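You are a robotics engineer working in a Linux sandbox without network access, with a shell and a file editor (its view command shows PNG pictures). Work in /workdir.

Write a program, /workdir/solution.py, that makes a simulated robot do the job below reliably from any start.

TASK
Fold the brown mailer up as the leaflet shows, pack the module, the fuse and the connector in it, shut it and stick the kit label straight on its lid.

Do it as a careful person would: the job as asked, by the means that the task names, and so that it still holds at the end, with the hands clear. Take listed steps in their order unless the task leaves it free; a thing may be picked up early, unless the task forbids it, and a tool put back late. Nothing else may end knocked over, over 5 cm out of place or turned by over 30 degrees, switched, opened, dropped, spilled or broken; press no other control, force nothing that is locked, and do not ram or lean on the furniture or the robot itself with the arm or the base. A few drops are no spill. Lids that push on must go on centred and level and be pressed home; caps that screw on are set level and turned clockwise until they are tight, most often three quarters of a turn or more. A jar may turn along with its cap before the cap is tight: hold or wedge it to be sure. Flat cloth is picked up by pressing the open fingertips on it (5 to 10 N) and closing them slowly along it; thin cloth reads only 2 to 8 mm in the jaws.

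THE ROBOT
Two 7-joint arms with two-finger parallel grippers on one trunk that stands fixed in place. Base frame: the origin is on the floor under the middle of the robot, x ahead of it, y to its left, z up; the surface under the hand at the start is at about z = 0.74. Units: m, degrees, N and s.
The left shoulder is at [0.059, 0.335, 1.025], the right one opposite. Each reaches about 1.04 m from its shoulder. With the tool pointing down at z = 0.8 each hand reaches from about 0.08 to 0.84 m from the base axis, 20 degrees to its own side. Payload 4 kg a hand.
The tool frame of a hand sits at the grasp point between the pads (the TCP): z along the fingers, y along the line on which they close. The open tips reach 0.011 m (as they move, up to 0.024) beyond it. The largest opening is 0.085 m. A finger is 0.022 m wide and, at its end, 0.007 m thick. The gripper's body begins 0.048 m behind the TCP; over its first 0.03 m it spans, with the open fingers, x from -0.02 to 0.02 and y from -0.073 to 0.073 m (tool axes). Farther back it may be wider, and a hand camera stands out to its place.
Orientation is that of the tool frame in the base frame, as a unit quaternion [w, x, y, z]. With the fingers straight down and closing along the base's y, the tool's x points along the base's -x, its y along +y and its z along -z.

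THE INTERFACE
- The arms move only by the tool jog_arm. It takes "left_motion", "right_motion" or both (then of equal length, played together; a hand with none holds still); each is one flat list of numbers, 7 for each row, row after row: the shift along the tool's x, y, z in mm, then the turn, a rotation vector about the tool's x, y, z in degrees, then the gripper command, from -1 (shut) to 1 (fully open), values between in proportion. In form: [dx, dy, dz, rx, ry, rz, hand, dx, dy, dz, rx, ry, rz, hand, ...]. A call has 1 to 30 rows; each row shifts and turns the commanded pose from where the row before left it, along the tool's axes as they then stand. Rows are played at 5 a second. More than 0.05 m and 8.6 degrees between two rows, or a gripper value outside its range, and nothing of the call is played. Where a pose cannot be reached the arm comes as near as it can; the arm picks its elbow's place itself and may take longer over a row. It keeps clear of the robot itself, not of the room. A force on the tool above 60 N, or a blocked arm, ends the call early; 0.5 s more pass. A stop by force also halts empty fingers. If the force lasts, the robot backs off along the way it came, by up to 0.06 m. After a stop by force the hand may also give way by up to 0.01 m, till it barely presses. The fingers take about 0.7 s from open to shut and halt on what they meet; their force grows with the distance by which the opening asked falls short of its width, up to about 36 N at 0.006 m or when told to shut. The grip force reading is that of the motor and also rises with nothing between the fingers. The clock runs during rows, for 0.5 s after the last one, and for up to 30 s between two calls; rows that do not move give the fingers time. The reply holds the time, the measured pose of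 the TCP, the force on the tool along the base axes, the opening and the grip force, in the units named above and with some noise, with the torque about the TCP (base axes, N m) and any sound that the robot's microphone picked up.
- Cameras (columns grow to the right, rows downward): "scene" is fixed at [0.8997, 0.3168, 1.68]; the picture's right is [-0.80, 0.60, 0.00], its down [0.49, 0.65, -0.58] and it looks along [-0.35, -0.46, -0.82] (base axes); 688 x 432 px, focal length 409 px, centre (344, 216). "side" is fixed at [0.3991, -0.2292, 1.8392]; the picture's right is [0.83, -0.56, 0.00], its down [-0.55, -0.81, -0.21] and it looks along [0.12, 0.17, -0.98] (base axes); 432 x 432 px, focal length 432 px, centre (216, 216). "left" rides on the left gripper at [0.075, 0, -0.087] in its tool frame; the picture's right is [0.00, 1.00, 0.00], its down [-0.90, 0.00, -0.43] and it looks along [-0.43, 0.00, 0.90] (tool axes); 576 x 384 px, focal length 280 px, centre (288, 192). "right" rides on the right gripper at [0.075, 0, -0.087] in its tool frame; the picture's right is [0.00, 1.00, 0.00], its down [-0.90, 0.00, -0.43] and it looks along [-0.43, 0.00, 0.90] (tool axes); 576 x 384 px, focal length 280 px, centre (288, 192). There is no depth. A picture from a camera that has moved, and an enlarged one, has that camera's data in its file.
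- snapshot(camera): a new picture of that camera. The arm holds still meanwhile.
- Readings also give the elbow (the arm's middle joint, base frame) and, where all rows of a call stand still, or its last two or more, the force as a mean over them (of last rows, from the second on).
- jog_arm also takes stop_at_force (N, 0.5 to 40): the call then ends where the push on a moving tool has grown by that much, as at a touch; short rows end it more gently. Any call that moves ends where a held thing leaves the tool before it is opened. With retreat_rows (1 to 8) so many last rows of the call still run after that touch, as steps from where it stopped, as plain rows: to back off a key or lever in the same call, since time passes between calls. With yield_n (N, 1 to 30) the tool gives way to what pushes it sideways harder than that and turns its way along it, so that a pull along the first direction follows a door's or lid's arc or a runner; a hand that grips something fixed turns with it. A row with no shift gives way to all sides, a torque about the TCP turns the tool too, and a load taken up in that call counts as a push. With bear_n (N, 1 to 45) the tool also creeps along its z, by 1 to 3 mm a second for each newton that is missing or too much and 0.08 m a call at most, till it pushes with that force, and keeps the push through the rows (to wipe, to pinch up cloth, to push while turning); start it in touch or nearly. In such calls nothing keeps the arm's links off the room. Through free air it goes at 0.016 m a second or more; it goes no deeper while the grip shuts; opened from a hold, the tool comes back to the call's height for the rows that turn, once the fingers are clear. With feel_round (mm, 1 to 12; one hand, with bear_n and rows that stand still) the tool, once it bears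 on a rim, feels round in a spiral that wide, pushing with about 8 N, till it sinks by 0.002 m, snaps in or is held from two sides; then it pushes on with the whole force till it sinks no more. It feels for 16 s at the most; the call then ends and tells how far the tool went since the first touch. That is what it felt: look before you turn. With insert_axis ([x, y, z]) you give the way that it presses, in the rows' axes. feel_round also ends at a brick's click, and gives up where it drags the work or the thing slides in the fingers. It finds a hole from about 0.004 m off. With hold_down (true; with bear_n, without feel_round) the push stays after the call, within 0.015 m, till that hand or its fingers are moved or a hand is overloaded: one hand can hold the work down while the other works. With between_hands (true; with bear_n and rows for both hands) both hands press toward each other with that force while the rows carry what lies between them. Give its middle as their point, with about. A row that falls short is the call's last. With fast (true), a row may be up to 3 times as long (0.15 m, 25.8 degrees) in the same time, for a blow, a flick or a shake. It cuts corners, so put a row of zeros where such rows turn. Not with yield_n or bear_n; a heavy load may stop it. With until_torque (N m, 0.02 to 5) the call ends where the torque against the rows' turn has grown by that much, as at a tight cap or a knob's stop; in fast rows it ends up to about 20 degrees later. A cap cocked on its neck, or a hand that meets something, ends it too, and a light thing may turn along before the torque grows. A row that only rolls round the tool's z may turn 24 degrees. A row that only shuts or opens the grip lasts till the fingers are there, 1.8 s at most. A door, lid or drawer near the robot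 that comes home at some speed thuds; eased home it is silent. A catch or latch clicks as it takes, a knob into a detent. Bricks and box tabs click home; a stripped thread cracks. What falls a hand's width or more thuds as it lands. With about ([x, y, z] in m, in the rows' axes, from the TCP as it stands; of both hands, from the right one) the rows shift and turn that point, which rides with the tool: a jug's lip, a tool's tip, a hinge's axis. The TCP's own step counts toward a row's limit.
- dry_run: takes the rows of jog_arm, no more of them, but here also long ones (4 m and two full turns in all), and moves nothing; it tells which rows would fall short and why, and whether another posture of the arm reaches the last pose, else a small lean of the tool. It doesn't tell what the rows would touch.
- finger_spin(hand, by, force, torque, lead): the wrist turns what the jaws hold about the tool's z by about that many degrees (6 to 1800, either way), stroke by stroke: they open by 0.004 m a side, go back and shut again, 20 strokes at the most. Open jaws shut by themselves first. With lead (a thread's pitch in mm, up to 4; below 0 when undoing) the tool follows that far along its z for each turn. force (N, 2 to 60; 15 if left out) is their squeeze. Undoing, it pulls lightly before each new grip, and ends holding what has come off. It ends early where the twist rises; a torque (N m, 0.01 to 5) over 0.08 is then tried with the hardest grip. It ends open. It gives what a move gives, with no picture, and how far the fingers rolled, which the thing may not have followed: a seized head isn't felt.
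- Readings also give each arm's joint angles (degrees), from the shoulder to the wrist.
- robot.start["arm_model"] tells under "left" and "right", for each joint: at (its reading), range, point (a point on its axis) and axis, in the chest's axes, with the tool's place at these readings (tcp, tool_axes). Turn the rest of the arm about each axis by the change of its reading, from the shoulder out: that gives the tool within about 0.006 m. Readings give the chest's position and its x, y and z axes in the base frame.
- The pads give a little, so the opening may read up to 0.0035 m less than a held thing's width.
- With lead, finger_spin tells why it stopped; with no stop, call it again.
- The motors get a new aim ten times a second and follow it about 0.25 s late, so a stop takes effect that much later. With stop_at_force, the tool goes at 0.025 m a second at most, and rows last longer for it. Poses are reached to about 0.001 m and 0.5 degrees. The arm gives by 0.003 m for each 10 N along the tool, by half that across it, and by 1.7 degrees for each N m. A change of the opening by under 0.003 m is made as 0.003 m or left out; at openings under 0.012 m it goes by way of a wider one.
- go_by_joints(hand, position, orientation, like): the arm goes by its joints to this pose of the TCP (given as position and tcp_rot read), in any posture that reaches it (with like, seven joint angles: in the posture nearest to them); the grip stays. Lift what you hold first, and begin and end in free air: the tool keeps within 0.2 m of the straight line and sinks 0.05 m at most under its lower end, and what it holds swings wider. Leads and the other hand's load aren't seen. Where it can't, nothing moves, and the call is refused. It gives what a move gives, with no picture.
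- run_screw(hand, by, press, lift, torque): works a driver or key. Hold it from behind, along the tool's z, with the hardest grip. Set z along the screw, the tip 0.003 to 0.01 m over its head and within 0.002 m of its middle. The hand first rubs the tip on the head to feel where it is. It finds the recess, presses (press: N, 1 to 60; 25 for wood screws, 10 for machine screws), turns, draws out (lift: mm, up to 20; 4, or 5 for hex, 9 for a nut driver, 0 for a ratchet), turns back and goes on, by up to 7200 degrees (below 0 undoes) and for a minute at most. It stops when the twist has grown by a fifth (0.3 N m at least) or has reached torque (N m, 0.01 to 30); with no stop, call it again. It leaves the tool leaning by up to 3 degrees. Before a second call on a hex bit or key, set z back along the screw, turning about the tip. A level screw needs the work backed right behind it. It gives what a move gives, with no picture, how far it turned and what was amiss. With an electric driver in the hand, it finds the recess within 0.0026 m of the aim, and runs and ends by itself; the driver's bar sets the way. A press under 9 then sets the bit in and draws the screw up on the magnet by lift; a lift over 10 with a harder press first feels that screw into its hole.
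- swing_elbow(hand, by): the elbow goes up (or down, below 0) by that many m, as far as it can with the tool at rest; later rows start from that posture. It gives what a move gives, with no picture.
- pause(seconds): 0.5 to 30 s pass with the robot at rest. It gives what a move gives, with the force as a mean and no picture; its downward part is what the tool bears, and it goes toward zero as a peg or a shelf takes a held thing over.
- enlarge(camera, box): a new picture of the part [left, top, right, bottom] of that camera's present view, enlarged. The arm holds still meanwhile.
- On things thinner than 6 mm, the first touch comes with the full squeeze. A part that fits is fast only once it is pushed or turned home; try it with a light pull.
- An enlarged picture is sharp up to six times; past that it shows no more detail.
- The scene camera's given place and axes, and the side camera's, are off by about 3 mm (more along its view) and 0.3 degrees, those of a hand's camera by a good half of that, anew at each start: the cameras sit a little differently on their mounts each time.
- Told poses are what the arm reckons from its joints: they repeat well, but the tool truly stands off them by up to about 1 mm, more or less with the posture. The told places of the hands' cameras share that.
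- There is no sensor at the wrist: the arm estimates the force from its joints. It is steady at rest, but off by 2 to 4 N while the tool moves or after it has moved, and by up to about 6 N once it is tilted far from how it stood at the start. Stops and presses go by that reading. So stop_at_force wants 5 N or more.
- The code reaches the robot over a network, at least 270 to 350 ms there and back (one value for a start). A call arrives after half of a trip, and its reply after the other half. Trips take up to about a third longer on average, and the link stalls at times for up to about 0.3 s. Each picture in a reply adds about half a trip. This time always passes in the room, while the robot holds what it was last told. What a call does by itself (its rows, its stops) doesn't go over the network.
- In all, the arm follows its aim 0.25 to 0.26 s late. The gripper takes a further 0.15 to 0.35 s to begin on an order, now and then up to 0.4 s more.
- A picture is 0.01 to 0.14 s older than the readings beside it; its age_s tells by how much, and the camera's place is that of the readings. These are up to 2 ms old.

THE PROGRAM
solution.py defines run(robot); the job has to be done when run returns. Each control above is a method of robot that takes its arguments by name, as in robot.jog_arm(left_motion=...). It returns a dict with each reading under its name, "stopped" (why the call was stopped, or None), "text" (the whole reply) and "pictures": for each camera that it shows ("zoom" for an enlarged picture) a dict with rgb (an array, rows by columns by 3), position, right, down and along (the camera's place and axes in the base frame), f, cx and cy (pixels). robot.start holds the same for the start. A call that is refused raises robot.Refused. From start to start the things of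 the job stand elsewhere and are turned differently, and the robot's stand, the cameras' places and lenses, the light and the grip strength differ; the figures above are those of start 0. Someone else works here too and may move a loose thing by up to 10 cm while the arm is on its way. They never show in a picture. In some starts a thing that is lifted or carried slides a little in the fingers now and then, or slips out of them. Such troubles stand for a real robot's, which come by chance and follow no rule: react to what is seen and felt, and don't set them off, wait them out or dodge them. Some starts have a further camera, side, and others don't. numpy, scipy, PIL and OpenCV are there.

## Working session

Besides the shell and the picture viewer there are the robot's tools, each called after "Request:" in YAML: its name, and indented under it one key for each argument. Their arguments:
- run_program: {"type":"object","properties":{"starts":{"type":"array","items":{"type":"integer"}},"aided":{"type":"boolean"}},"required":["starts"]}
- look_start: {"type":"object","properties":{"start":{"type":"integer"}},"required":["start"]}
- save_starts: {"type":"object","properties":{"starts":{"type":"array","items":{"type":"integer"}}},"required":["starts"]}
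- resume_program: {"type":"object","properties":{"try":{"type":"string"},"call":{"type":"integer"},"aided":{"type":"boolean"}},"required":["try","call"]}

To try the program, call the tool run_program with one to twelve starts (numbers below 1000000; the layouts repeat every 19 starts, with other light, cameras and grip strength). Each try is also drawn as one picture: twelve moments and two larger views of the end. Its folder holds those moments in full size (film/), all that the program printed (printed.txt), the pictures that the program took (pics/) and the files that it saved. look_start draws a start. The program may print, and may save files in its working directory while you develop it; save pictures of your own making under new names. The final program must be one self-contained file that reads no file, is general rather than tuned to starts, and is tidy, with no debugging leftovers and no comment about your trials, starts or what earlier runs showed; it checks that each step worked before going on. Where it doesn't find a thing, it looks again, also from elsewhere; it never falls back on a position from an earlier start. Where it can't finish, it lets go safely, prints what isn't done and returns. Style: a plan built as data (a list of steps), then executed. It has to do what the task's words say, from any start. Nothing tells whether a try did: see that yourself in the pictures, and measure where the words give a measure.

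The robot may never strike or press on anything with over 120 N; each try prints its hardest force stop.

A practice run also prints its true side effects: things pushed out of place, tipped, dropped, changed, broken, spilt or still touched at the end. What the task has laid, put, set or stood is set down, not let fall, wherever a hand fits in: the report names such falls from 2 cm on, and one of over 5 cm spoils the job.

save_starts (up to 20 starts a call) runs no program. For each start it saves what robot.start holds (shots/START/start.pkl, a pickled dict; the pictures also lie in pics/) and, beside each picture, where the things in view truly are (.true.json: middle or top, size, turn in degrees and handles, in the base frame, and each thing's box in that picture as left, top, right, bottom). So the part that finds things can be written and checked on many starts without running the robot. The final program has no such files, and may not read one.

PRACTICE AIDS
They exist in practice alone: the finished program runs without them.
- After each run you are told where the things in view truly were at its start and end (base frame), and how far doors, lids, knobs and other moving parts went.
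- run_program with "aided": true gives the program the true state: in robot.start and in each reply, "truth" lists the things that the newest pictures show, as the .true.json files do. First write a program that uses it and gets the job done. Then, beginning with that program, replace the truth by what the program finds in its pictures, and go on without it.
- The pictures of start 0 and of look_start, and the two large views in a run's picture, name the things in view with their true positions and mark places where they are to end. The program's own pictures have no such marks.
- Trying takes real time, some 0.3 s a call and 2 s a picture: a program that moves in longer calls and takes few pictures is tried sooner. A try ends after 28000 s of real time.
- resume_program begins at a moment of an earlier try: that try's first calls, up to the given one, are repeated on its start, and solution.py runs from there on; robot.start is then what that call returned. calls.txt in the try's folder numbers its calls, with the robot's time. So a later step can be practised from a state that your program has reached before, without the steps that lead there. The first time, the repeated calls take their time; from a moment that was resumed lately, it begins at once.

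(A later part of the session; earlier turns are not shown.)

```bash
cd /workdir; ls; cat dev/lib.py; cat dev/geom.py
```

```text
dev
pics
runs
shots
solution.py
start0
tmp
import numpy as np, json, time
from scipy.spatial.transform import Rotation as Rot
np.set_printoptions(precision=4,suppress=True,linewidth=200)
def q2R(q): return Rot.from_quat([q[1],q[2],q[3],q[0]]).as_matrix()
def R2q(R):
    q=Rot.from_matrix(R).as_quat(); return [float(q[3]),float(q[0]),float(q[1]),float(q[2])]
def Rz(d): return Rot.from_euler('z',d,degrees=True).as_matrix()
def Rx(d): return Rot.from_euler('x',d,degrees=True).as_matrix()
def Ry(d): return Rot.from_euler('y',d,degrees=True).as_matrix()
def unit(v): v=np.asarray(v,float); return v/np.linalg.norm(v)
def frame(z,x):
    z=unit(z); x=np.asarray(x,float); x=unit(x-z*(x@z)); return np.c_[x,np.cross(z,x),z]
DOWN=np.diag([-1.,1,-1])
class Bot:
    def __init__(s,robot):
        s.r=robot; s.last=robot.start; s.truth={}
        if 'left_position' not in s.last: s.last=robot.pause(seconds=0.5)
        s.cmd={h:s.meas(h) for h in('left','right')}
        s.grip={h:float(np.clip(s.last[h+'_finger_gap']/0.085*2-1,-1,1)) for h in('left','right')}
        s.note(robot.start)
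        import pickle; st=pickle.load(open('/workdir/shots/0/start.pkl','rb'))
        s.arm={h:Arm(st,h) for h in('left','right')}
    def q(s,h): return np.radians(s.last[h+'_joint angles'])
    def jpath(s,h,p,R,g=None,q0=None):
        a=s.arm[h]; q0=s.q(h) if q0 is None else q0; q1=a.best(p,R)
        if q1 is None: raise RuntimeError(f'no posture {h} {p}')
        n=max(2,int(np.abs(q1-q0).max()/np.radians(7))+1)
        return [a.fk(q0+(q1-q0)*t)[:2]+(g,) for t in np.arange(1,n)/n]+[(p,R,g)]
    def travel(s,**T):
        r=s.go(**{h:s.jpath(h,*t) for h,t in T.items()},step=0.045,turn=8.4)
        return r
    def note(s,r):
        if 'left_position' in r: s.last=r
        for t in r.get('truth',[]) or []: s.truth[t['name']]=t
        return r
    def meas(s,h): return np.array(s.last[h+'_position'],float),q2R(s.last[h+'_tcp_rot'])
    def rows(s,h,way,step=0.03,turn=7,n=None):
        p,R=s.cmd[h]; g=s.grip[h]; out=[]
        for w in way:
            p1=p if w[0] is None else np.asarray(w[0],float); R1=R if w[1] is None else w[1]
            g1=w[2] if len(w)>2 and w[2] is not None else g
            rv=Rot.from_matrix(R.T@R1).as_rotvec()
            k=max(1,int(np.ceil(np.linalg.norm(p1-p)/step)),int(np.ceil(np.degrees(np.linalg.norm(rv))/turn)))
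            if len(w)>3: k=max(k,w[3])
            for i in range(1,k+1): out.append((p+(p1-p)*i/k,R@Rot.from_rotvec(rv*i/k).as_matrix(),g1))
            p,R,g=p1,R1,g1
        return out
    def flat(s,h,poses):
        p,R=s.cmd[h]; out=[]
        for p1,R1,g in poses:
            out+=list(R.T@(p1-p)*1000)+list(np.degrees(Rot.from_matrix(R.T@R1).as_rotvec()))+[g]
            p,R=p1,R1
        return [float(x) for x in out]
    def go(s,left=None,right=None,step=0.03,turn=7,**kw):
        P={h:s.rows(h,w,step,turn) for h,w in(('left',left),('right',right)) if w}
        n=max(len(v) for v in P.values())
        for h in P: P[h]+= [P[h][-1]]*(n-len(P[h]))
        for i in range(0,n,30):
            r=s.note(s.r.jog_arm(**{h+'_motion':s.flat(h,P[h][i:i+30]) for h in P},**kw))
            for h in P:
                p,R,g=P[h][i:i+30][-1]; s.cmd[h]=(p,R); s.grip[h]=g
            short=[k for k in r if 'out of reach' in k]
            for k in short: print('SHORT',k,r[k]); s.cmd[k.split()[0]]=s.meas(k.split()[0])
            if r['stopped'] or 'bear_n' in kw:
                for h in P: s.cmd[h]=s.meas(h)
            if r['stopped']:
                
                if 'as much as was asked' not in r['stopped']: print('STOPPED',r['stopped'])
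                break
        return r
    def show(s,tag=''):
        r=s.last
        print(tag,'t',r['time_s'],*[f"| {h[0]} {np.array(r[h+'_position'])} err {np.round((s.meas(h)[0]-s.cmd[h][0])*1000,1)} F {np.array(r[h+'_force'])} gap {r[h+'_finger_gap']}" for h in('left','right')])
    def snap(s,c): return s.note(s.r.snapshot(camera=c))
    def zoom(s,c,box): return s.note(s.r.enlarge(camera=c,box=[int(b) for b in box]))
    def mailer(s):
        m=s.truth['brown mailer']; return np.array([m['centre'][0],m['centre'][1],0.74]),Rz(m['yaw'])
    def angles(s,r):
        print('   ',{t['name'][13:]:t['now'] for t in r.get('truth',[]) if 'now' in t},[(t['centre'],t['yaw'],t['tilt']) for t in r.get('truth',[]) if t['name']=='brown mailer'])
def proj(pic,P):
    d=np.asarray(P,float)-pic['position']; z=d@pic['along']
    return np.stack([pic['cx']+pic['f']*(d@pic['right'])/z,pic['cy']+pic['f']*(d@pic['down'])/z],-1)
def zoom_at(b,c,P,half):
    pic=b.r.start['pictures'][c] if c in b.r.start['pictures'] else b.pics[c]
    u,v=proj(pic,P); H,W=pic['rgb'].shape[:2]; k=half*pic['f']/((np.asarray(P)-pic['position'])@pic['along'])
    return b.zoom(c,[max(0,u-k*W/H),max(0,v-k),min(W,u+k*W/H),min(H,v+k)])
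def tip_pose(P,R,off=(0,0,0.024)): return (np.asarray(P)-R@np.asarray(off),R)
def loadpic(f):
    import cv2
    p={k:(np.array(v) if isinstance(v,list) else v) for k,v in json.load(open(f[:-4]+'.json')).items()}; p['rgb']=cv2.imread(f)[:,:,::-1].copy(); return p
def backproj(pic,uv,z):
    uv=np.asarray(uv,float); d=pic['along']+((uv[...,0:1]-pic['cx'])*pic['right']+(uv[...,1:2]-pic['cy'])*pic['down'])/pic['f']
    return pic['position']+d*((z-pic['position'][2])/d[...,2:3])
class Arm:
    def __init__(s,start,h):
        m=start['arm_model'][h]; C=np.array(start['chest axes']).T; c=np.array(start['chest position'])
        s.q0=np.radians(m['at']); s.lo,s.hi=np.radians(m['range']).T
        s.pt=np.array(m['point'])@C.T+c; s.ax=np.array([unit(a) for a in np.array(m['axis'])@C.T])
        s.p0=C@m['tcp']+c; u,_,v=np.linalg.svd(C@np.array(m['tool_axes']).T); s.R0=u@v
    def fk(s,q):
        R=np.eye(3); t=np.zeros(3); pts=[]; axs=[]
        Rs=Rot.from_rotvec(s.ax*(q-s.q0)[:,None]).as_matrix()
        for i in range(7):
            pts.append(R@s.pt[i]+t); axs.append(R@s.ax[i])
            t=R@(s.pt[i]-Rs[i]@s.pt[i])+t; R=R@Rs[i]
        return R@s.p0+t,R@s.R0,np.array(pts),np.array(axs)
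    def ik(s,p,R,q,n=60):
        q=np.array(q,float)
        for _ in range(n):
            p1,R1,pts,axs=s.fk(q)
            e=np.r_[p-p1,0.3*Rot.from_matrix(R@R1.T).as_rotvec()]
            if np.linalg.norm(e)<1e-4: return q
            J=np.r_[np.cross(axs,p1-pts).T,0.3*axs.T]
            d=J.T@np.linalg.solve(J@J.T+1e-4*np.eye(6),e)
            q=np.clip(q+d*min(1,0.4/np.abs(d).max()),s.lo,s.hi)
        return None

    def cost(s,q):
        m=np.minimum(q-s.lo,s.hi-q)
        return np.sum(np.maximum(0,np.radians(25)-m)**2)*20+0.15*q[2]**2+0.03*q[4]**2
    def best(s,p,R,all=False):
        out=[]; side=np.sign(s.pt[0][1]); az=np.arctan2(p[1]-s.pt[0][1],p[0]-s.pt[0][0])
        for j3 in (0,-0.6,0.6,-1.2,1.2):
            for j7 in (-2,0,2):
                q=s.ik(p,R,[-side*az+j3*0.6,0.6,j3,1.5,0,1.1,j7])
                if q is not None and q[1]>-0.3: out.append((s.cost(q),q))
        if not out: return None
        return min(out,key=lambda t:t[0])[1]

def tipz(h): return 24.1-(56.94-np.sqrt(57.15**2-(h-4.9)**2))
def sind(a): return np.sin(np.radians(a))
def cosd(a): return np.cos(np.radians(a))
class Work:
    """poses in the mailer frame, mm"""
    def __init__(s,b):
        if 'brown mailer' not in b.truth: b.snap('side')
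        if 'brown mailer' not in b.truth: b.snap('scene')
        s.b=b; s.O,s.M=b.mailer()
    def W(s,*p): return s.O+s.M@np.array(p if len(p)==3 else p[0],float)/1000
    def pose(s,p,R,gap=0,side=0,n=None,off=None):
        """tip edge of finger `side` (0: middle) at p; R in mailer frame"""
        if np.ndim(side): side=np.sign(R[:,1]@np.asarray(side,float))
        o=np.array([0,side*gap/2,tipz(gap/2)]) if off is None else np.array(off,float)
        t=(s.W(np.array(p,float)-R@o),s.M@R,min(1.0,gap/85*2-1))
        return t+(n,) if n else t
    def look(s,tag,c='side',h='right',thr=0.4):
        b=s.b; r=b.snap(c)
        print(tag,'F',np.round(s.M.T@b.last[h+'_force'],1),'e',np.round(s.M.T@(b.meas(h)[0]-b.cmd[h][0])*1000,1),{t['name'][13:]:t['now'] for t in r['truth'] if 'now' in t and abs(t['now'])>thr},*[(t['centre'][:2],t['yaw'],t['tilt']) for t in r['truth'] if t['name']=='brown mailer'])
        return r
    def sync(s): s.O,s.M=s.b.mailer()
def lean(up,cam):
    """tool frame from the direction tip->wrist and the camera's side"""
    return frame(-np.asarray(up,float),cam)
def angs(r,thr=0.4):
    return {t['name'][13:]:t['now'] for t in r['truth'] if 'now' in t and abs(t['now'])>thr}
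def cage(b,goal,goal_yaw,clear=1.0,z=0.7,gap=0,tilt=0,diag=None,per=3,parts=1):
    import kin
    O,M=b.mailer(); y0=b.truth['brown mailer']['yaw']; d=(goal_yaw-y0+180)%360-180
    n=max(4,int(abs(d)/per)); T=np.linspace(0,1,n+1)
    path=[(O+(np.r_[goal,0.74]-O)*t,Rz(y0+d*t)) for t in T]
    Om,Mm=path[n//2]
    sg=diag or max((1,-1),key=lambda s:abs((Mm@[145,s*68,0])[1]))
    def pose(O,M,sx,cam,c,z): 
        R=M@lean([sx*sind(tilt),0,cosd(tilt)],[0,cam,0]); out=R[:,1]*np.sign(R[:,1]@M[:,0]*sx)
        x=139+c+(6.3 if gap==0 else 0)
        return (O+(M@np.array([sx*x,sx*sg*(57.5+11+c),z+4.5*sind(tilt)])-out*gap/2-R[:,2]*tipz(gap/2))/1000,R,gap/42.5-1)
    sl=1 if (Mm@[145,sg*68,0])[1]>0 else -1; S={'left':sl,'right':-sl}; C={}
    for h in S:
        o=[]
        for cam in(1,-1):
            m,j=kin.margin(h,[pose(O,M,S[h],cam,1,1)[:2] for O,M in path[::3]]); o.append((round(max(abs(j[0]),abs(j[1]))),cam,round(m)))
        C[h]=min(o)[1]; print(h,S[h],min(o),end=' ')
    print()
    for h in S: b.travel(**{h:pose(O,M,S[h],C[h],6,90)})
    b.go(**{h:[pose(O,M,S[h],C[h],6,10),pose(O,M,S[h],C[h],6,z)+(3,),pose(O,M,S[h],C[h],clear,z)+(3,)] for h in S})
    def rep(): print('   ',*[(np.round((b.meas(h)[0]-b.cmd[h][0])*1000,1).tolist(),b.last[h+'_force']) for h in S])
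    rep()
    for seg in np.array_split(np.arange(1,n+1),parts):
        b.go(**{h:[pose(*path[i],S[h],C[h],clear,z) for i in seg] for h in S}); rep()
    O,M=path[-1]
    b.go(**{h:[pose(O,M,S[h],C[h],6,z+1),pose(O,M,S[h],C[h],6,150)] for h in S})
    b.snap('side'); t=b.truth['brown mailer']; print('=>',t['centre'],t['yaw'],'goal',goal,goal_yaw)
import numpy as np
HALF=[(0,-103),(7,-105.5),(10.8,-113.6),(87.3,-113.6),(87.3,-111.5),(114,-110),(139,-96),(139,-62.5),(135,-59.3),(87.3,-59.3),(90,-57),(148.5,-57.5),(148.5,-53.7),(210.5,-50.5),(210.5,-40),(213.5,-39),(213.5,-20),(210.5,-19),(210.5,19),(213.5,20),(213.5,39),(210.5,40),(210.5,50.5),(148.5,53.7),(148.5,57.5),(90,57),(87.3,59.3),(135,59.3),(139,62.5),(139,96),(114,110),(87.3,111.5),(87.3,114.3),(79.5,114.3),(79.5,116.5),(87,118),(97,123.5),(106,132),(116,144),(127.5,163),(127.5,200),(79.5,216),(79.5,223),(74.7,223),(74.7,252),(72.5,262),(68,268),(62,272.5),(52,274.3),(0,274.3)]
OUT=np.array(HALF+[(-x,y) for x,y in HALF[::-1][1:-1]],float)
```

```bash
cd /workdir; cat dev/kin.py; cat dev/ops.py; cat solution.py; ls runs; ls tmp
```

```text
import numpy as np, pickle
from lib import *
st=pickle.load(open('/workdir/shots/0/start.pkl','rb'))
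ARM={h:Arm(st,h) for h in('left','right')}
def postures(h,p,R,sw=np.radians(np.arange(-90,91,5))):
    """closed form: joint angles for each elbow swivel (0: elbow up)"""
    a=ARM[h]; S=a.pt[1]; 
    if not hasattr(a,'L'):
        a.L=(np.linalg.norm(a.pt[3]-a.pt[1]),np.linalg.norm(a.pt[5]-a.pt[3]),np.linalg.norm(a.p0-a.pt[5]))
    L1,L2,L3=a.L; z=R[:,2]; W=p-L3*z; d=W-S; D=np.linalg.norm(d); d=d/D
    if D>L1+L2-1e-3: return None
    c=(L1**2-L2**2+D*D)/(2*D); hh=np.sqrt(max(L1**2-c*c,1e-9))
    e1=unit(np.array([0,0,1.])-d*d[2]); e2=np.cross(d,e1)
    E=S+c*d+hh*(np.cos(sw)[:,None]*e1+np.sin(sw)[:,None]*e2)
    u=(E-S)/L1; f=(W-E)/L2
    nrm=lambda v:v/np.linalg.norm(v,axis=-1,keepdims=True)
    a2=nrm(np.cross([0,0,1.],u)); a4=nrm(np.cross(u,f)); a6=nrm(np.cross(f,z))
    ang=lambda x,y,ax:np.degrees(np.arctan2((np.cross(x,y)*ax).sum(-1),(x*y).sum(-1)))
    q=np.c_[-np.degrees(np.arctan2(u[:,1],u[:,0])),np.degrees(np.arccos(u[:,2])),-ang(a2,a4,u),np.degrees(np.arccos((u*f).sum(1))),-ang(a4,a6,f),np.degrees(np.arccos(f@z)),ang(a6,-R[:,1]+0*a6,z)]
    return q,E
if __name__=='__main__':
    for h in('left','right'):
        p=np.array(st[h+'_position']);R=q2R(st[h+'_tcp_rot']); q,E=postures(h,p,R,np.radians(np.arange(-90,91,.5)))
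        i=np.argmin(np.linalg.norm(E-st[h+'_elbow'],axis=1)); print(h,i/2-90,q[i],st[h+'_joint angles'],ARM[h].L,np.round(ARM[h].ax,2))
def ear_frame(sx,sy,w,e):
    v=np.array([0,sy*cosd(w),sind(w)]); n=np.array([0,-sy*sind(w),cosd(w)]); X=np.array([sx,0,0.])
    return np.array([sx*87.4,sy*56.5,1.5]),X*cosd(e)+n*sind(e),v,-X*sind(e)+n*cosd(e)
def ear_grip(sx,sy,w,e,s=45,cam=1,a=22,r=25):
    H,u,v,m=ear_frame(sx,sy,w,e)
    return H+a*u+r*v, lean(cosd(s)*u+sind(s)*v,cam*(sind(s)*u-cosd(s)*v))
def margin(h,poses,lim=(-45,45)):
    """best worst-case joint margin with the swivel free within lim (outward +), and j7 track"""
    sg=-1 if h=='left' else 1; sw=sg*np.radians(np.arange(lim[0],lim[1]+1,5)+20); out=[]; j7=[]
    for p,R in poses:
        r=postures(h,p,R,sw)
        if r is None: return -99,None
        q,E=r; m=np.minimum(np.minimum(145-q[:,3],q[:,3]-15),np.minimum(117-q[:,5],175-np.abs(q[:,4])))
        i=np.argmax(np.minimum(m,25)-0.05*np.abs(np.degrees(sw)-sg*20)); out.append(m[i]); j7.append(q[i,6])
    j7=np.degrees(np.unwrap(np.radians(j7)))
    return min(out),(j7.min(),j7.max())
from lib import *
TH=[0,14,30,49,69,89,126,180]; SP=[0,14,20,27,34,39,45,50]
def lid_chain(th):
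    """the flap's end and the lid's slope when the back wall is raised by that end"""
    s=np.interp(th,TH,SP); l=np.interp(0.8*s,SP,TH); f=0.27*s
    a=np.array([th,th+l,th+l+f]); L=np.array([58,109.7,50.1])
    return np.array([56.5+L@cosd(a),1.5+L@sind(a)]),a
def wall_push(P,sy,th,r,lam,x=0,n=None):
    """shut fingers, camera outward, the upper tip corner on the wall's outer face"""
    up=np.array([0,sy*sind(lam),cosd(lam)]); R=lean(up,[0,sy,0])
    v=np.array([0,sy*cosd(th),sind(th)]); m=np.array([0,sy*sind(th),-cosd(th)])
    return P(np.array([x,sy*56.5,1.5])+r*v+5.5*m,R,0,off=[-7,0,20.1],n=n)
def lid_point(th,r):
    """(y, z) of the point r along back wall, lid and flap, and the slopes, with the load at r"""
    s=np.interp(th,TH,SP); l=np.interp(0.8*s*max(0,r-58)/r,SP,TH); f=0.9*s*max(0,r-167.7)/r
    a=np.array([th,th+l,th+l+f]); L=np.clip(r-np.array([0,58,167.7]),0,[58,109.7,51])
    return np.array([56.5+L@cosd(a),1.5+L@sind(a)]),a
def kick_back(b,w,top=33,sx=-1,stops=()):
    P=w.pose
    G=lambda x,y,z,t=5,n=None:P([sx*x,y,z],lean([sx*sind(t),0,cosd(t)],[0,1,0]),50,[sx,0,0],n)
    b.travel(right=G(83,238,120))
    b.go(right=[G(83,238,10),G(81,238,-0.5,n=3),G(74.7-5,238,-0.5,n=3)])
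    def kick(th):
        (y,z),a=lid_point(th,181.5)
        return G(74.7-5-9*th/top,y,z-np.interp(th,[0,1,20],[2,1.5,3]),np.interp(th,[0,12],[5,15]))
    a0=0
    for a1 in tuple(stops)+(top,):
        b.go(right=[kick(a) for a in np.arange(a0,a1+.1,2)[1:]]); w.look(a1); a0=a1
    b.go(right=[kick(a) for a in np.linspace(top,22,8)[1:]]+[G(80,220,80,10,3),G(90,220,150)]); return angs(w.look('free'))
def raise_back(b,w,rest=14,l0=0,top=135,stops=()):
    P=w.pose
    def edge(th,e,lam,drop=0):
        s=np.interp(th,TH,SP); l=l0+0.62*min(th-rest,s); f=0.2*min(th-rest,s)
        a=np.array([th,th+l,th+l+f]); L=np.array([58,109.7,50.1]); y,z=56.5+L@cosd(a)+1.5*sind(a[2]),1.5+L@sind(a)-1.5*cosd(a[2])
        return P([0,y+drop,z],lean([0,sind(lam),cosd(lam)],[0,1,0]),0,off=[-11,0,24.1-e])
    b.go(right=[(lambda p:(p[0]+[0,0,0.1],)+p[1:])(edge(rest,30,20,15)),edge(rest,30,20,15),edge(rest,30,20,3)]); w.look('under')
    b.go(right=[edge(*t) for t in((rest+2,29,24),(rest+5,27,34),(rest+8,25,44),(rest+11,23,52),(rest+14,21,60),(max(rest+16,38),19,62),(max(rest+18,42),17,62))]); w.look('up')
    def tip(th,r,lam):
        (y,z),a=lid_point(th,r); ph=a[0] if r<=58 else a[1] if r<167.7 else a[2]
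        return P([0,y+5.5*sind(ph),z-5.5*cosd(ph)],lean([0,sind(lam),cosd(lam)],[0,1,0]),0,off=[-7,0,20.1])
    for t in((45,195,62),(47,160,60),(52,120,56),(58,85,50),(70,60,45),(80,48,42),(100,48,42),(120,48,50),(top,48,55)):
        if t[0]>100: seq=[tip(a,48,t[2]) for a in np.linspace(last,t[0],4)[1:]]
        else: seq=[tip(*t)]
        b.go(right=seq,step=0.012); w.look(t); last=t[0]
    b.snap('scene')
    b.go(right=[tip(a,48,45) for a in np.linspace(top,70,8)[1:]]); w.look('free')
import sys; sys.path.insert(0,'/workdir/dev')
from ops import *
def run(robot):
    b=Bot(robot)
    w=Work(b); P=w.pose
    a=kick_back(b,w,top=46); w.sync()
    raise_back(b,w,a['back wall'],a.get('lid',-1))
002_start3
003_start4
004_start4
005_start4
006_start4
007_start4
008_start4
009_start4
010_start4
011_start4
012_start4
013_start4
014_start4
015_start2
016_start2
017_start3
018_start12
019_start12
020_start12
021_start12
022_start12
023_start12
024_start12
025_start12
026_start12
027_start12
g.png
g2.png
grid.py
hand.py
lay.png
layouts.py
reach.py
sc0.png
sc12.png
sc18.png
sc6.png
scan.py
```

View /workdir/start0/pics/000_scene.png

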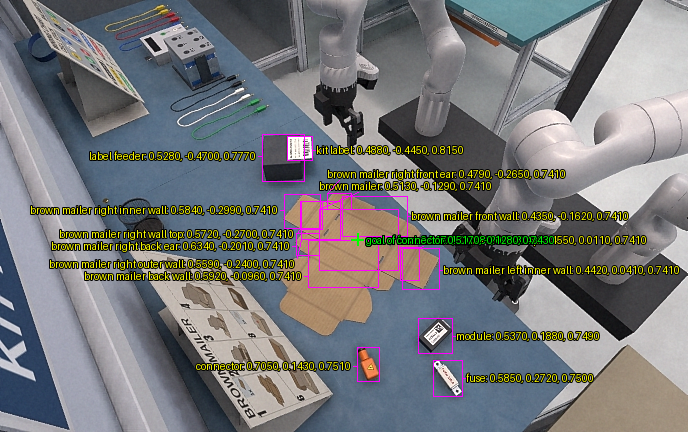

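View /workdir/tmp/lay.png

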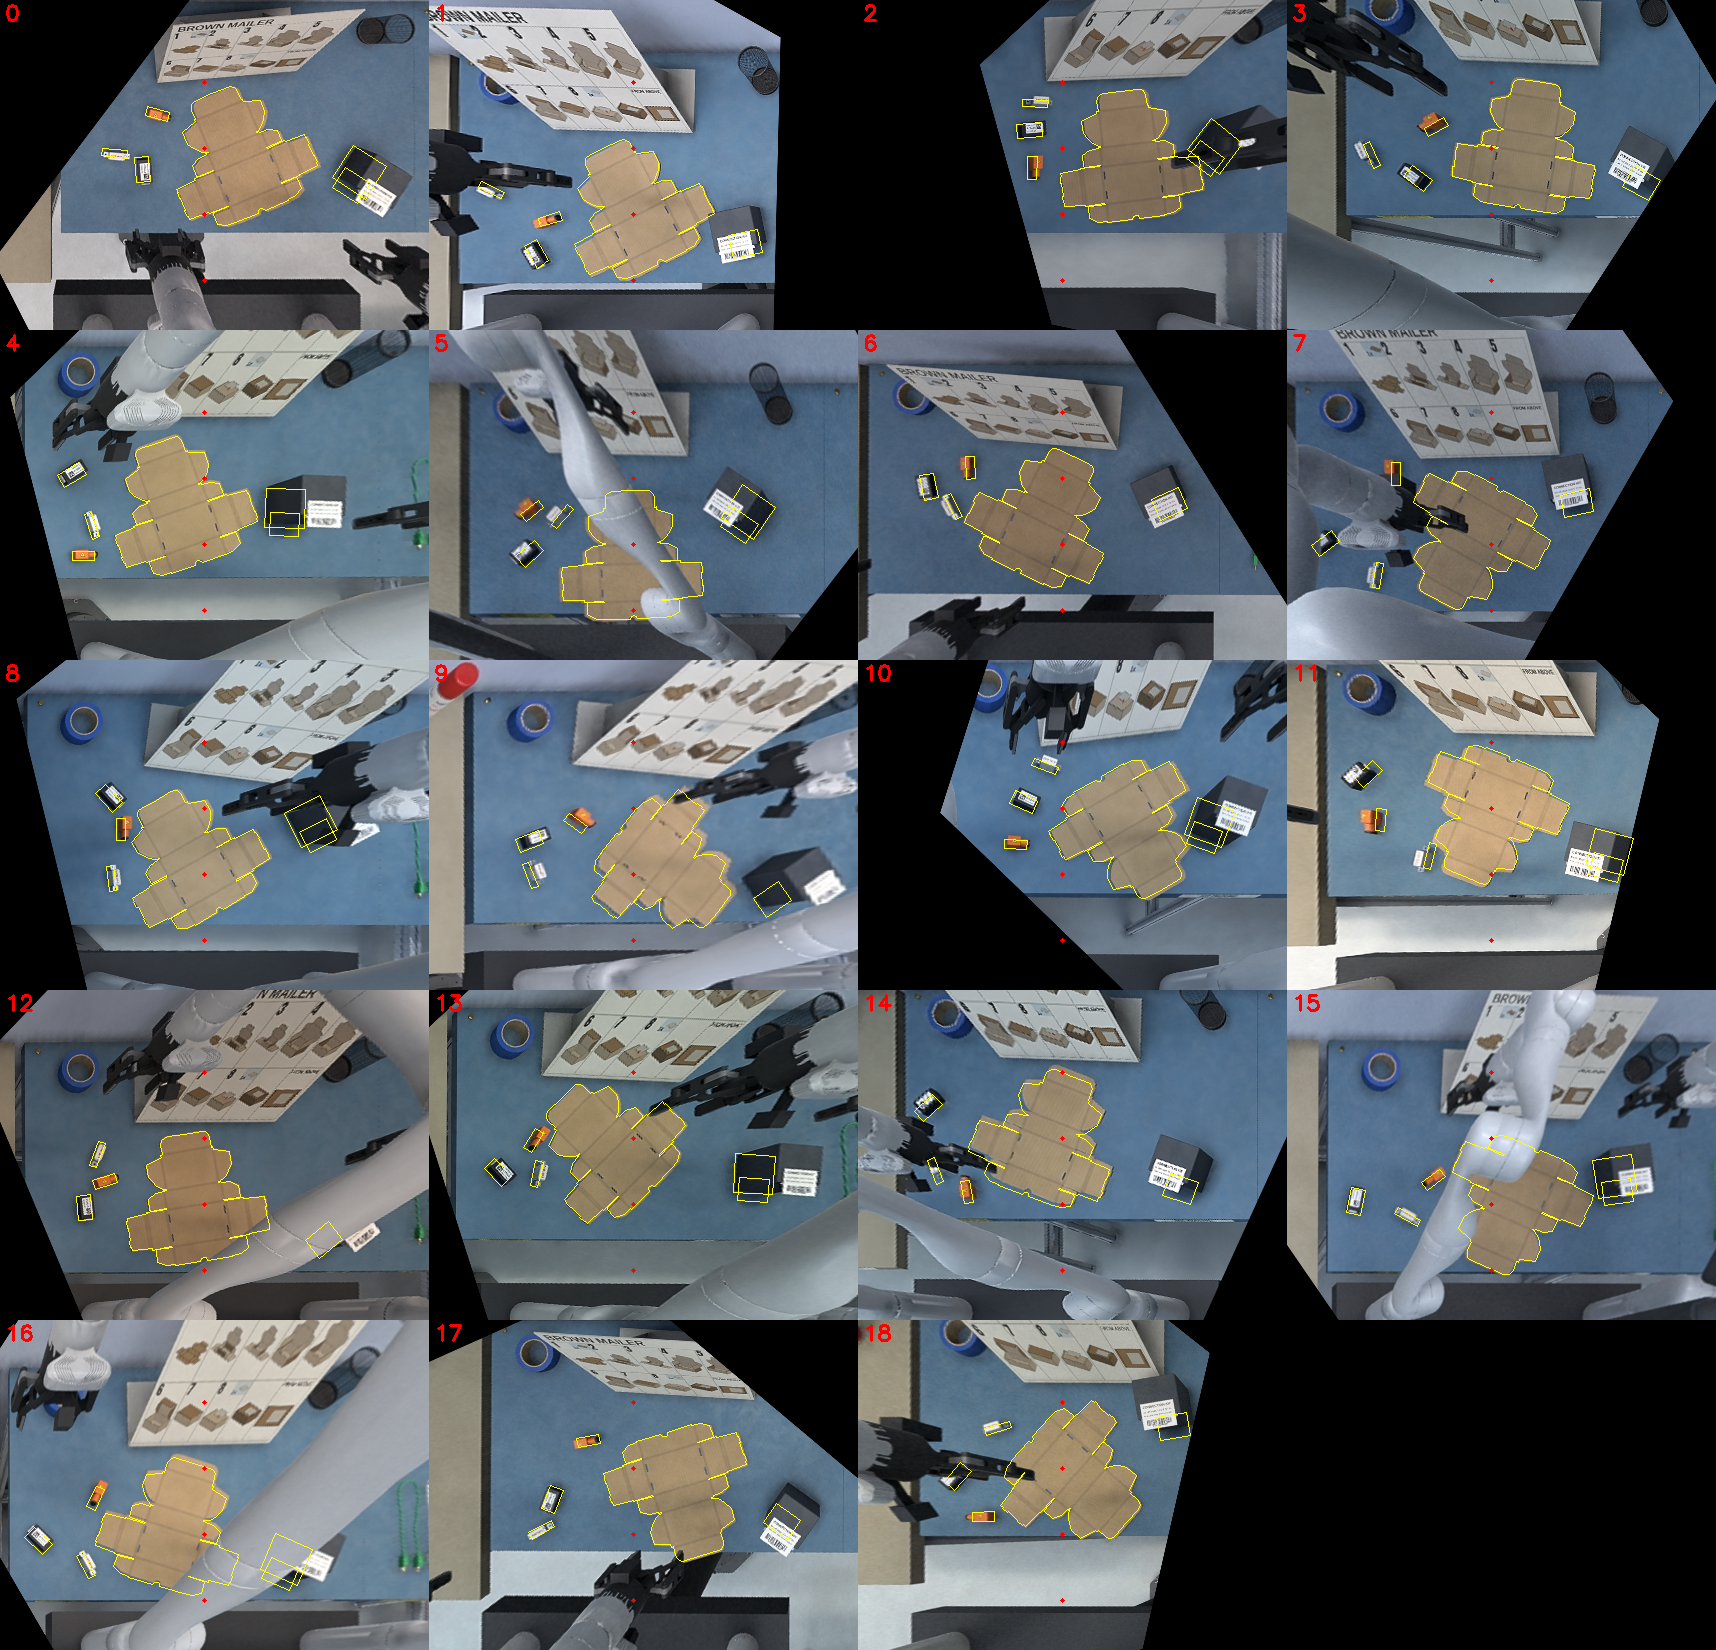

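```bash
cd /workdir; cat shots/0/pics/000_scene.true.json | python3 -c "
import json,sys
for t in json.load(sys.stdin): print(t)
"; ls pics runs/027_start12 runs/027_start12/pics runs/003_start4/pics; cat runs/027_start12/printed.txt; cat tmp/grid.py
```

```text
time_s
things
pics:

runs/003_start4/pics:
000_left.json
000_left.png
000_right.json
000_right.png
000_scene.json
000_scene.png
000_side.json
000_side.png
002_right.json
002_right.png
003_zoom.json
003_zoom.png
004_zoom.json
004_zoom.png
005_zoom.json
005_zoom.png
006_zoom.json
006_zoom.png
007_zoom.json
007_zoom.png
011_right.json
011_right.png
012_zoom.json
012_zoom.png
015_right.json
015_right.png
016_zoom.json
016_zoom.png
019_zoom.json
019_zoom.png
021_zoom.json
021_zoom.png
024_zoom.json
024_zoom.png
026_zoom.json
026_zoom.png
027_right.json
027_right.png

runs/027_start12:
calls.txt
film
film.png
pics
printed.txt
solution.py

runs/027_start12/pics:
027_side.json
027_side.png
029_side.json
029_side.png
032_side.json
032_side.png
034_side.json
034_side.png
037_side.json
037_side.png
039_side.json
039_side.png
041_side.json
041_side.png
044_side.json
044_side.png
046_side.json
046_side.png
048_side.json
048_side.png
051_side.json
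051_side.png
053_side.json
053_side.png
055_side.json
055_side.png
056_scene.json
056_scene.png
058_side.json
058_side.png
46 F [-7.7  2.1  1.7] e [-1.9  2.8 -0.1] {'lid': 12.1, 'back wall': 46.2} ([0.414, 0.078], 178.0, 0)
STOPPED stopped in row 3 (right hand): the held thing left the tool; the commanded pose is now the measured one
free F [-2.7  0.7  0.6] e [0. 0. 0.] {'back wall': 12.8, 'lid': -1.3} ([0.414, 0.077], 178.0, 0)
under F [-1.9  1.9  1. ] e [ 0.4  0.5 -1. ] {'lid': -1.3, 'back wall': 13.1} ([0.413, 0.077], 178.0, 0)
up F [-1.9  3.4 -0.8] e [ 0.2  0.6 -0.2] {'front wall': 5.9, 'lid': 7.8, 'back wall': 41.3} ([0.414, 0.078], 178.0, 6)
(45, 195, 62) F [-2.3  4.   0.5] e [-0.2  0.7  0.3] {'tuck flap': 0.5, 'front wall': 5.4, 'lid': 8.3, 'back wall': 42.7} ([0.414, 0.078], 178.0, 6)
(47, 160, 60) F [-3.2  3.6  1.1] e [-0.1  1.5 -0.4] {'tuck flap': 0.5, 'front wall': 1.0, 'lid': 9.3, 'back wall': 44.8} ([0.414, 0.092], 178.0, 0)
(52, 120, 56) F [-2.8  3.2  0.6] e [ 0.3  0.5 -0.2] {'tuck flap': 0.5, 'back wall': 34.6, 'lid': 5.2, 'front wall': 0.5} ([0.415, 0.144], 179.0, 0)
(58, 85, 50) F [-1.9  3.1  0.5] e [ 0.8 -0.2 -0.3] {'tuck flap': 1.7, 'lid': 5.3, 'back wall': 34.3, 'front wall': 0.5} ([0.415, 0.145], 178.0, 0)
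(70, 60, 45) F [-2.7  3.1  0.4] e [-0.7  0.1 -0.2] {'lid': 6.0, 'back wall': 36.4, 'tuck flap': 1.8, 'front wall': 0.5} ([0.415, 0.145], 178.0, 0)
(80, 48, 42) F [-1.8  3.5  2.3] e [-0.   0.8  0.8] {'lid': 6.5, 'back wall': 36.0, 'tuck flap': 1.4, 'front wall': 0.5} ([0.416, 0.157], 178.0, 0)
(100, 48, 42) F [-2.9  6.3  4.3] e [-0.6  2.1  0.9] {'lid': 7.8, 'back wall': 36.0, 'tuck flap': 1.3} ([0.417, 0.171], 178.0, 0)
(120, 48, 50) F [-2.2 14.7  9.5] e [-2.   5.1  3.8] {'lid': 18.5, 'back wall': 25.6, 'tuck flap': -2.6} ([0.419, 0.178], 178.0, 0)
(135, 48, 55) F [-2.8 16.9  7. ] e [-1.7  7.7  1.9] {'lid': 22.7, 'back wall': 18.1, 'tuck flap': -1.2, 'left outer wall': 0.5} ([0.421, 0.189], 177.0, 0)
free F [-1.8  1.3 -0.1] e [-0.1  0.3  0.5] {'back wall': 19.0, 'tuck flap': 2.4, 'lid': 19.5} ([0.421, 0.185], 177.0, 2)
import sys,cv2,numpy as np
# usage: grid.py out ncols width files...
out=sys.argv[1]; nc=int(sys.argv[2]); w=int(sys.argv[3]); fs=sys.argv[4:]
ims=[]
for f in fs:
    im=cv2.imread(f); h=int(im.shape[0]*w/im.shape[1]); im=cv2.resize(im,(w,h),interpolation=cv2.INTER_AREA if w<im.shape[1] else cv2.INTER_CUBIC)
    cv2.putText(im,f.split('/')[-1][:-4],(3,12),0,0.45,(0,255,255),1); ims.append(im)
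H=max(i.shape[0] for i in ims)
ims=[np.pad(i,((0,H-i.shape[0]),(0,0),(0,0))) for i in ims]
while len(ims)%nc: ims.append(np.zeros_like(ims[0]))
cv2.imwrite(out,np.vstack([np.hstack(ims[j:j+nc]) for j in range(0,len(ims),nc)]))
```

```bash
cd /workdir; python3 tmp/grid.py tmp/g.png 3 600 runs/003_start4/pics/00[2-7]_*.png; cat runs/012_start4/printed.txt; cat runs/012_start4/solution.py; cat runs/022_start12/solution.py; cat runs/022_start12/printed.txt
```

```text
pushed [-2.1, -0.7, 0.6] [-0.5  0.1  0.4] front [] [([0.366, 0.051, 0.742], -83.0, 0)]
hold [-1.2, -1.3, 0.8] [-0.7  0.1  0.5] front [0.0] [([0.366, 0.051, 0.741], -83.0, 0)]
beside [0.1, -0.5, 0.9] [ 0.5 -0.2 -0.2] front [0.0] [([0.366, 0.051, 0.741], -83.0, 0)]
under [-1.1, -2.2, 1.0] [-0.1 -0.5  0. ] front [0.0] [([0.366, 0.051, 0.741], -83.0, 0)]
arc 2 [-1.1, -1.3, -0.7] [-0.2 -0.3 -0.5] front [1.0] [([0.366, 0.051, 0.741], -83.0, 0)]
arc 5 [-0.9, -1.8, -1.4] [-0.1 -0.2 -0.2] front [3.1] [([0.366, 0.051, 0.741], -83.0, 0)]
arc 10 [-2.5, -2.6, -1.8] [ 0.1 -0.5 -0.3] front [6.8] [([0.366, 0.051, 0.741], -83.0, 0)]
arc 20 [-4.7, -0.3, -3.6] [-0.5 -0.1 -0.2] front [13.8] [([0.366, 0.05, 0.741], -83.0, 0)]
arc 40 [-5.2, -3.6, -5.0] [-0.3 -0.9 -0.5] front [29.8] [([0.368, 0.05, 0.741], -82.0, 0)]
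arc 20 [-0.9, -0.4, 1.6] [0.1 0.4 0.4] front [13.1] [([0.368, 0.05, 0.741], -82.0, 0)]
arc 0 [-2.0, -1.2, 1.4] [0.1 0.2 0.6] front [12.5] [([0.368, 0.05, 0.741], -82.0, 0)]
import sys; sys.path.insert(0,'/workdir/dev')
from lib import *
def run(robot):
    b=Bot(robot); O,M=b.mailer()
    W=lambda x,y,z:O+M@np.array([x,y,z])/1000
    def look(tag,P=None,c='side'):
        r=b.snap(c); print(tag,b.last['right_force'],np.round((b.meas('right')[0]-b.cmd['right'][0])*1000,1),'front',[t['now'] for t in r['truth'] if t['name'].endswith('front wall')],[(t['centre'],t['yaw'],t['tilt']) for t in r['truth'] if t['name']=='brown mailer'])
    b.go(right=[(np.array([0.45,-0.25,1.0]),DOWN)])
    R=Rz(0)@Rz(90)@DOWN; off=(0,0,0.0105)
    b.travel(left=(np.array([0.45,0.1,0.9]),R))
    # push the flap's edge with the sides of the open fingers
    R=M@Rz(-90)@DOWN
    b.travel(left=tip_pose(W(0,292,80),R,off))
    b.go(left=[tip_pose(W(0,292,10),R,off),tip_pose(W(0,292,0.5),R,off)+(1,3),tip_pose(W(0,283,0.5),R,off)+(1,3)])
    O0,M0=O,M; way=[]
    for t in np.linspace(0,1,20)[1:]:
        M=Rz(-71-19*t); O=O0+np.array([-0.08*t,-0.0*t,0]); way.append(tip_pose(W(0,283,0.5),M@Rz(-90)@DOWN,off))
    b.go(left=way); b.go(left=[(b.cmd['left'][0]+[0,0,0.1],None)]); look('pushed')
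    O,M=b.mailer()
    RL=M@Ry(-35)@M.T@frame([0,0,-1],M@[0,-1,0])
    b.travel(left=tip_pose(W(-50,0,80),RL)+(-1,))
    b.go(left=[tip_pose(W(-50,0,10),RL),tip_pose(W(-50,0,-4),RL)+(-1,4)]); look('hold')
    R0=frame([0,0,-1],M@[1,0,0]); off=(0,0.0425,0.011)
    RR=M@Rx(35)@M.T@R0
    b.travel(right=tip_pose(W(55,-130,120),RR,off))
    b.go(right=[tip_pose(W(55,-125,-10),RR,off)]); look('beside')
    b.go(right=[tip_pose(W(55,-108,-10),RR,off)+(1,4)]); look('under')
    def at(a):
        return tip_pose(W(55,-56.5,1.5)+M@Rx(-a)@np.array([0,-0.051,-0.011]),RR if a<35 else M@Rx(max(0,70-a))@M.T@R0,off)
    a0=0
    for a1 in (2,5,10,20,40,20,0):
        b.go(right=[at(a) for a in np.linspace(a0,a1,5)[1:]]+[(None,None,None,3)]); look(f'arc {a1}'); a0=a1
    b.snap('right')
import sys; sys.path.insert(0,'/workdir/dev')
from ops import *
def run(robot):
    b=Bot(robot)
    w=Work(b); P=w.pose
    RH=lean([0,-sind(55),cosd(55)],[-1,0,0])
    b.travel(left=P([0,-30,100],RH))
    b.go(left=[P([0,-30,18],RH),P([0,-30,8],RH,n=4),P([0,-30,-5],RH,n=5)]); w.look('hold',h='left'); w.sync()
    Rr=lambda t:lean([0,sind(t),cosd(t)],[-1,0,0])
    G=lambda y,z,t=5,n=None:P([0,y,z],Rr(t),85,[0,1,0],n)
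    b.travel(right=G(283,120))
    b.go(right=[G(283,10),G(281,-1,n=3),G(274.3-5,-1,n=4)]); w.look('edge')
    def kick(th):
        (y,z),a=lid_chain(th); d=min(th,10)*1.5; t=5+min(th*2,25)
        return G(y-5*max(0,1-th/8)-d*sind(t),z-2.5-d*cosd(t),t)
    a0=0
    for a1 in(2,5,12,22,32):
        b.go(right=[kick(a) for a in np.linspace(a0,a1,5)[1:]]); w.look(a1); a0=a1
    b.go(right=[kick(a) for a in np.linspace(32,9,8)[1:]]+[G(300,60,20)]); w.look('free'); b.snap('scene')
    b.go(right=[G(300,150,10)])
hold F [ 1.9 -5.6 34.1] e [ 0.3  0.  12.5] {} ([0.417, 0.08], -179.0, 0)
edge F [-0.8  9.7  6.8] e [-0.5  6.   1.2] {} ([0.417, 0.08], -179.0, 0)
2 F [-3.9  8.6  0.6] e [-0.6  5.2 -1.6] {'lid': 1.2, 'back wall': 0.7} ([0.417, 0.08], -179.0, 0)
5 F [-2.7  9.2  1. ] e [-0.5  5.7 -1.4] {'tuck flap': 1.6, 'lid': 4.0, 'back wall': 2.2} ([0.417, 0.08], -179.0, 0)
12 F [ 0.2 16.   4.7] e [-1.3  9.7 -1. ] {'tuck flap': 12.0, 'lid': 14.0, 'back wall': 2.3} ([0.417, 0.08], -179.0, 0)
22 F [-1.5 10.6  6.1] e [-1.4  6.1 -0. ] {'tuck flap': 11.6, 'lid': 34.7} ([0.417, 0.081], -179.0, 0)
32 F [-2.7  1.4  0.2] e [ 1.  -0.2 -1. ] {'lid': 16.3} ([0.417, 0.081], -179.0, 0)
free F [-2.   0.7  0.1] e [-0.3 -0.1 -1.2] {'lid': 13.6} ([0.417, 0.081], -179.0, 0)
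```

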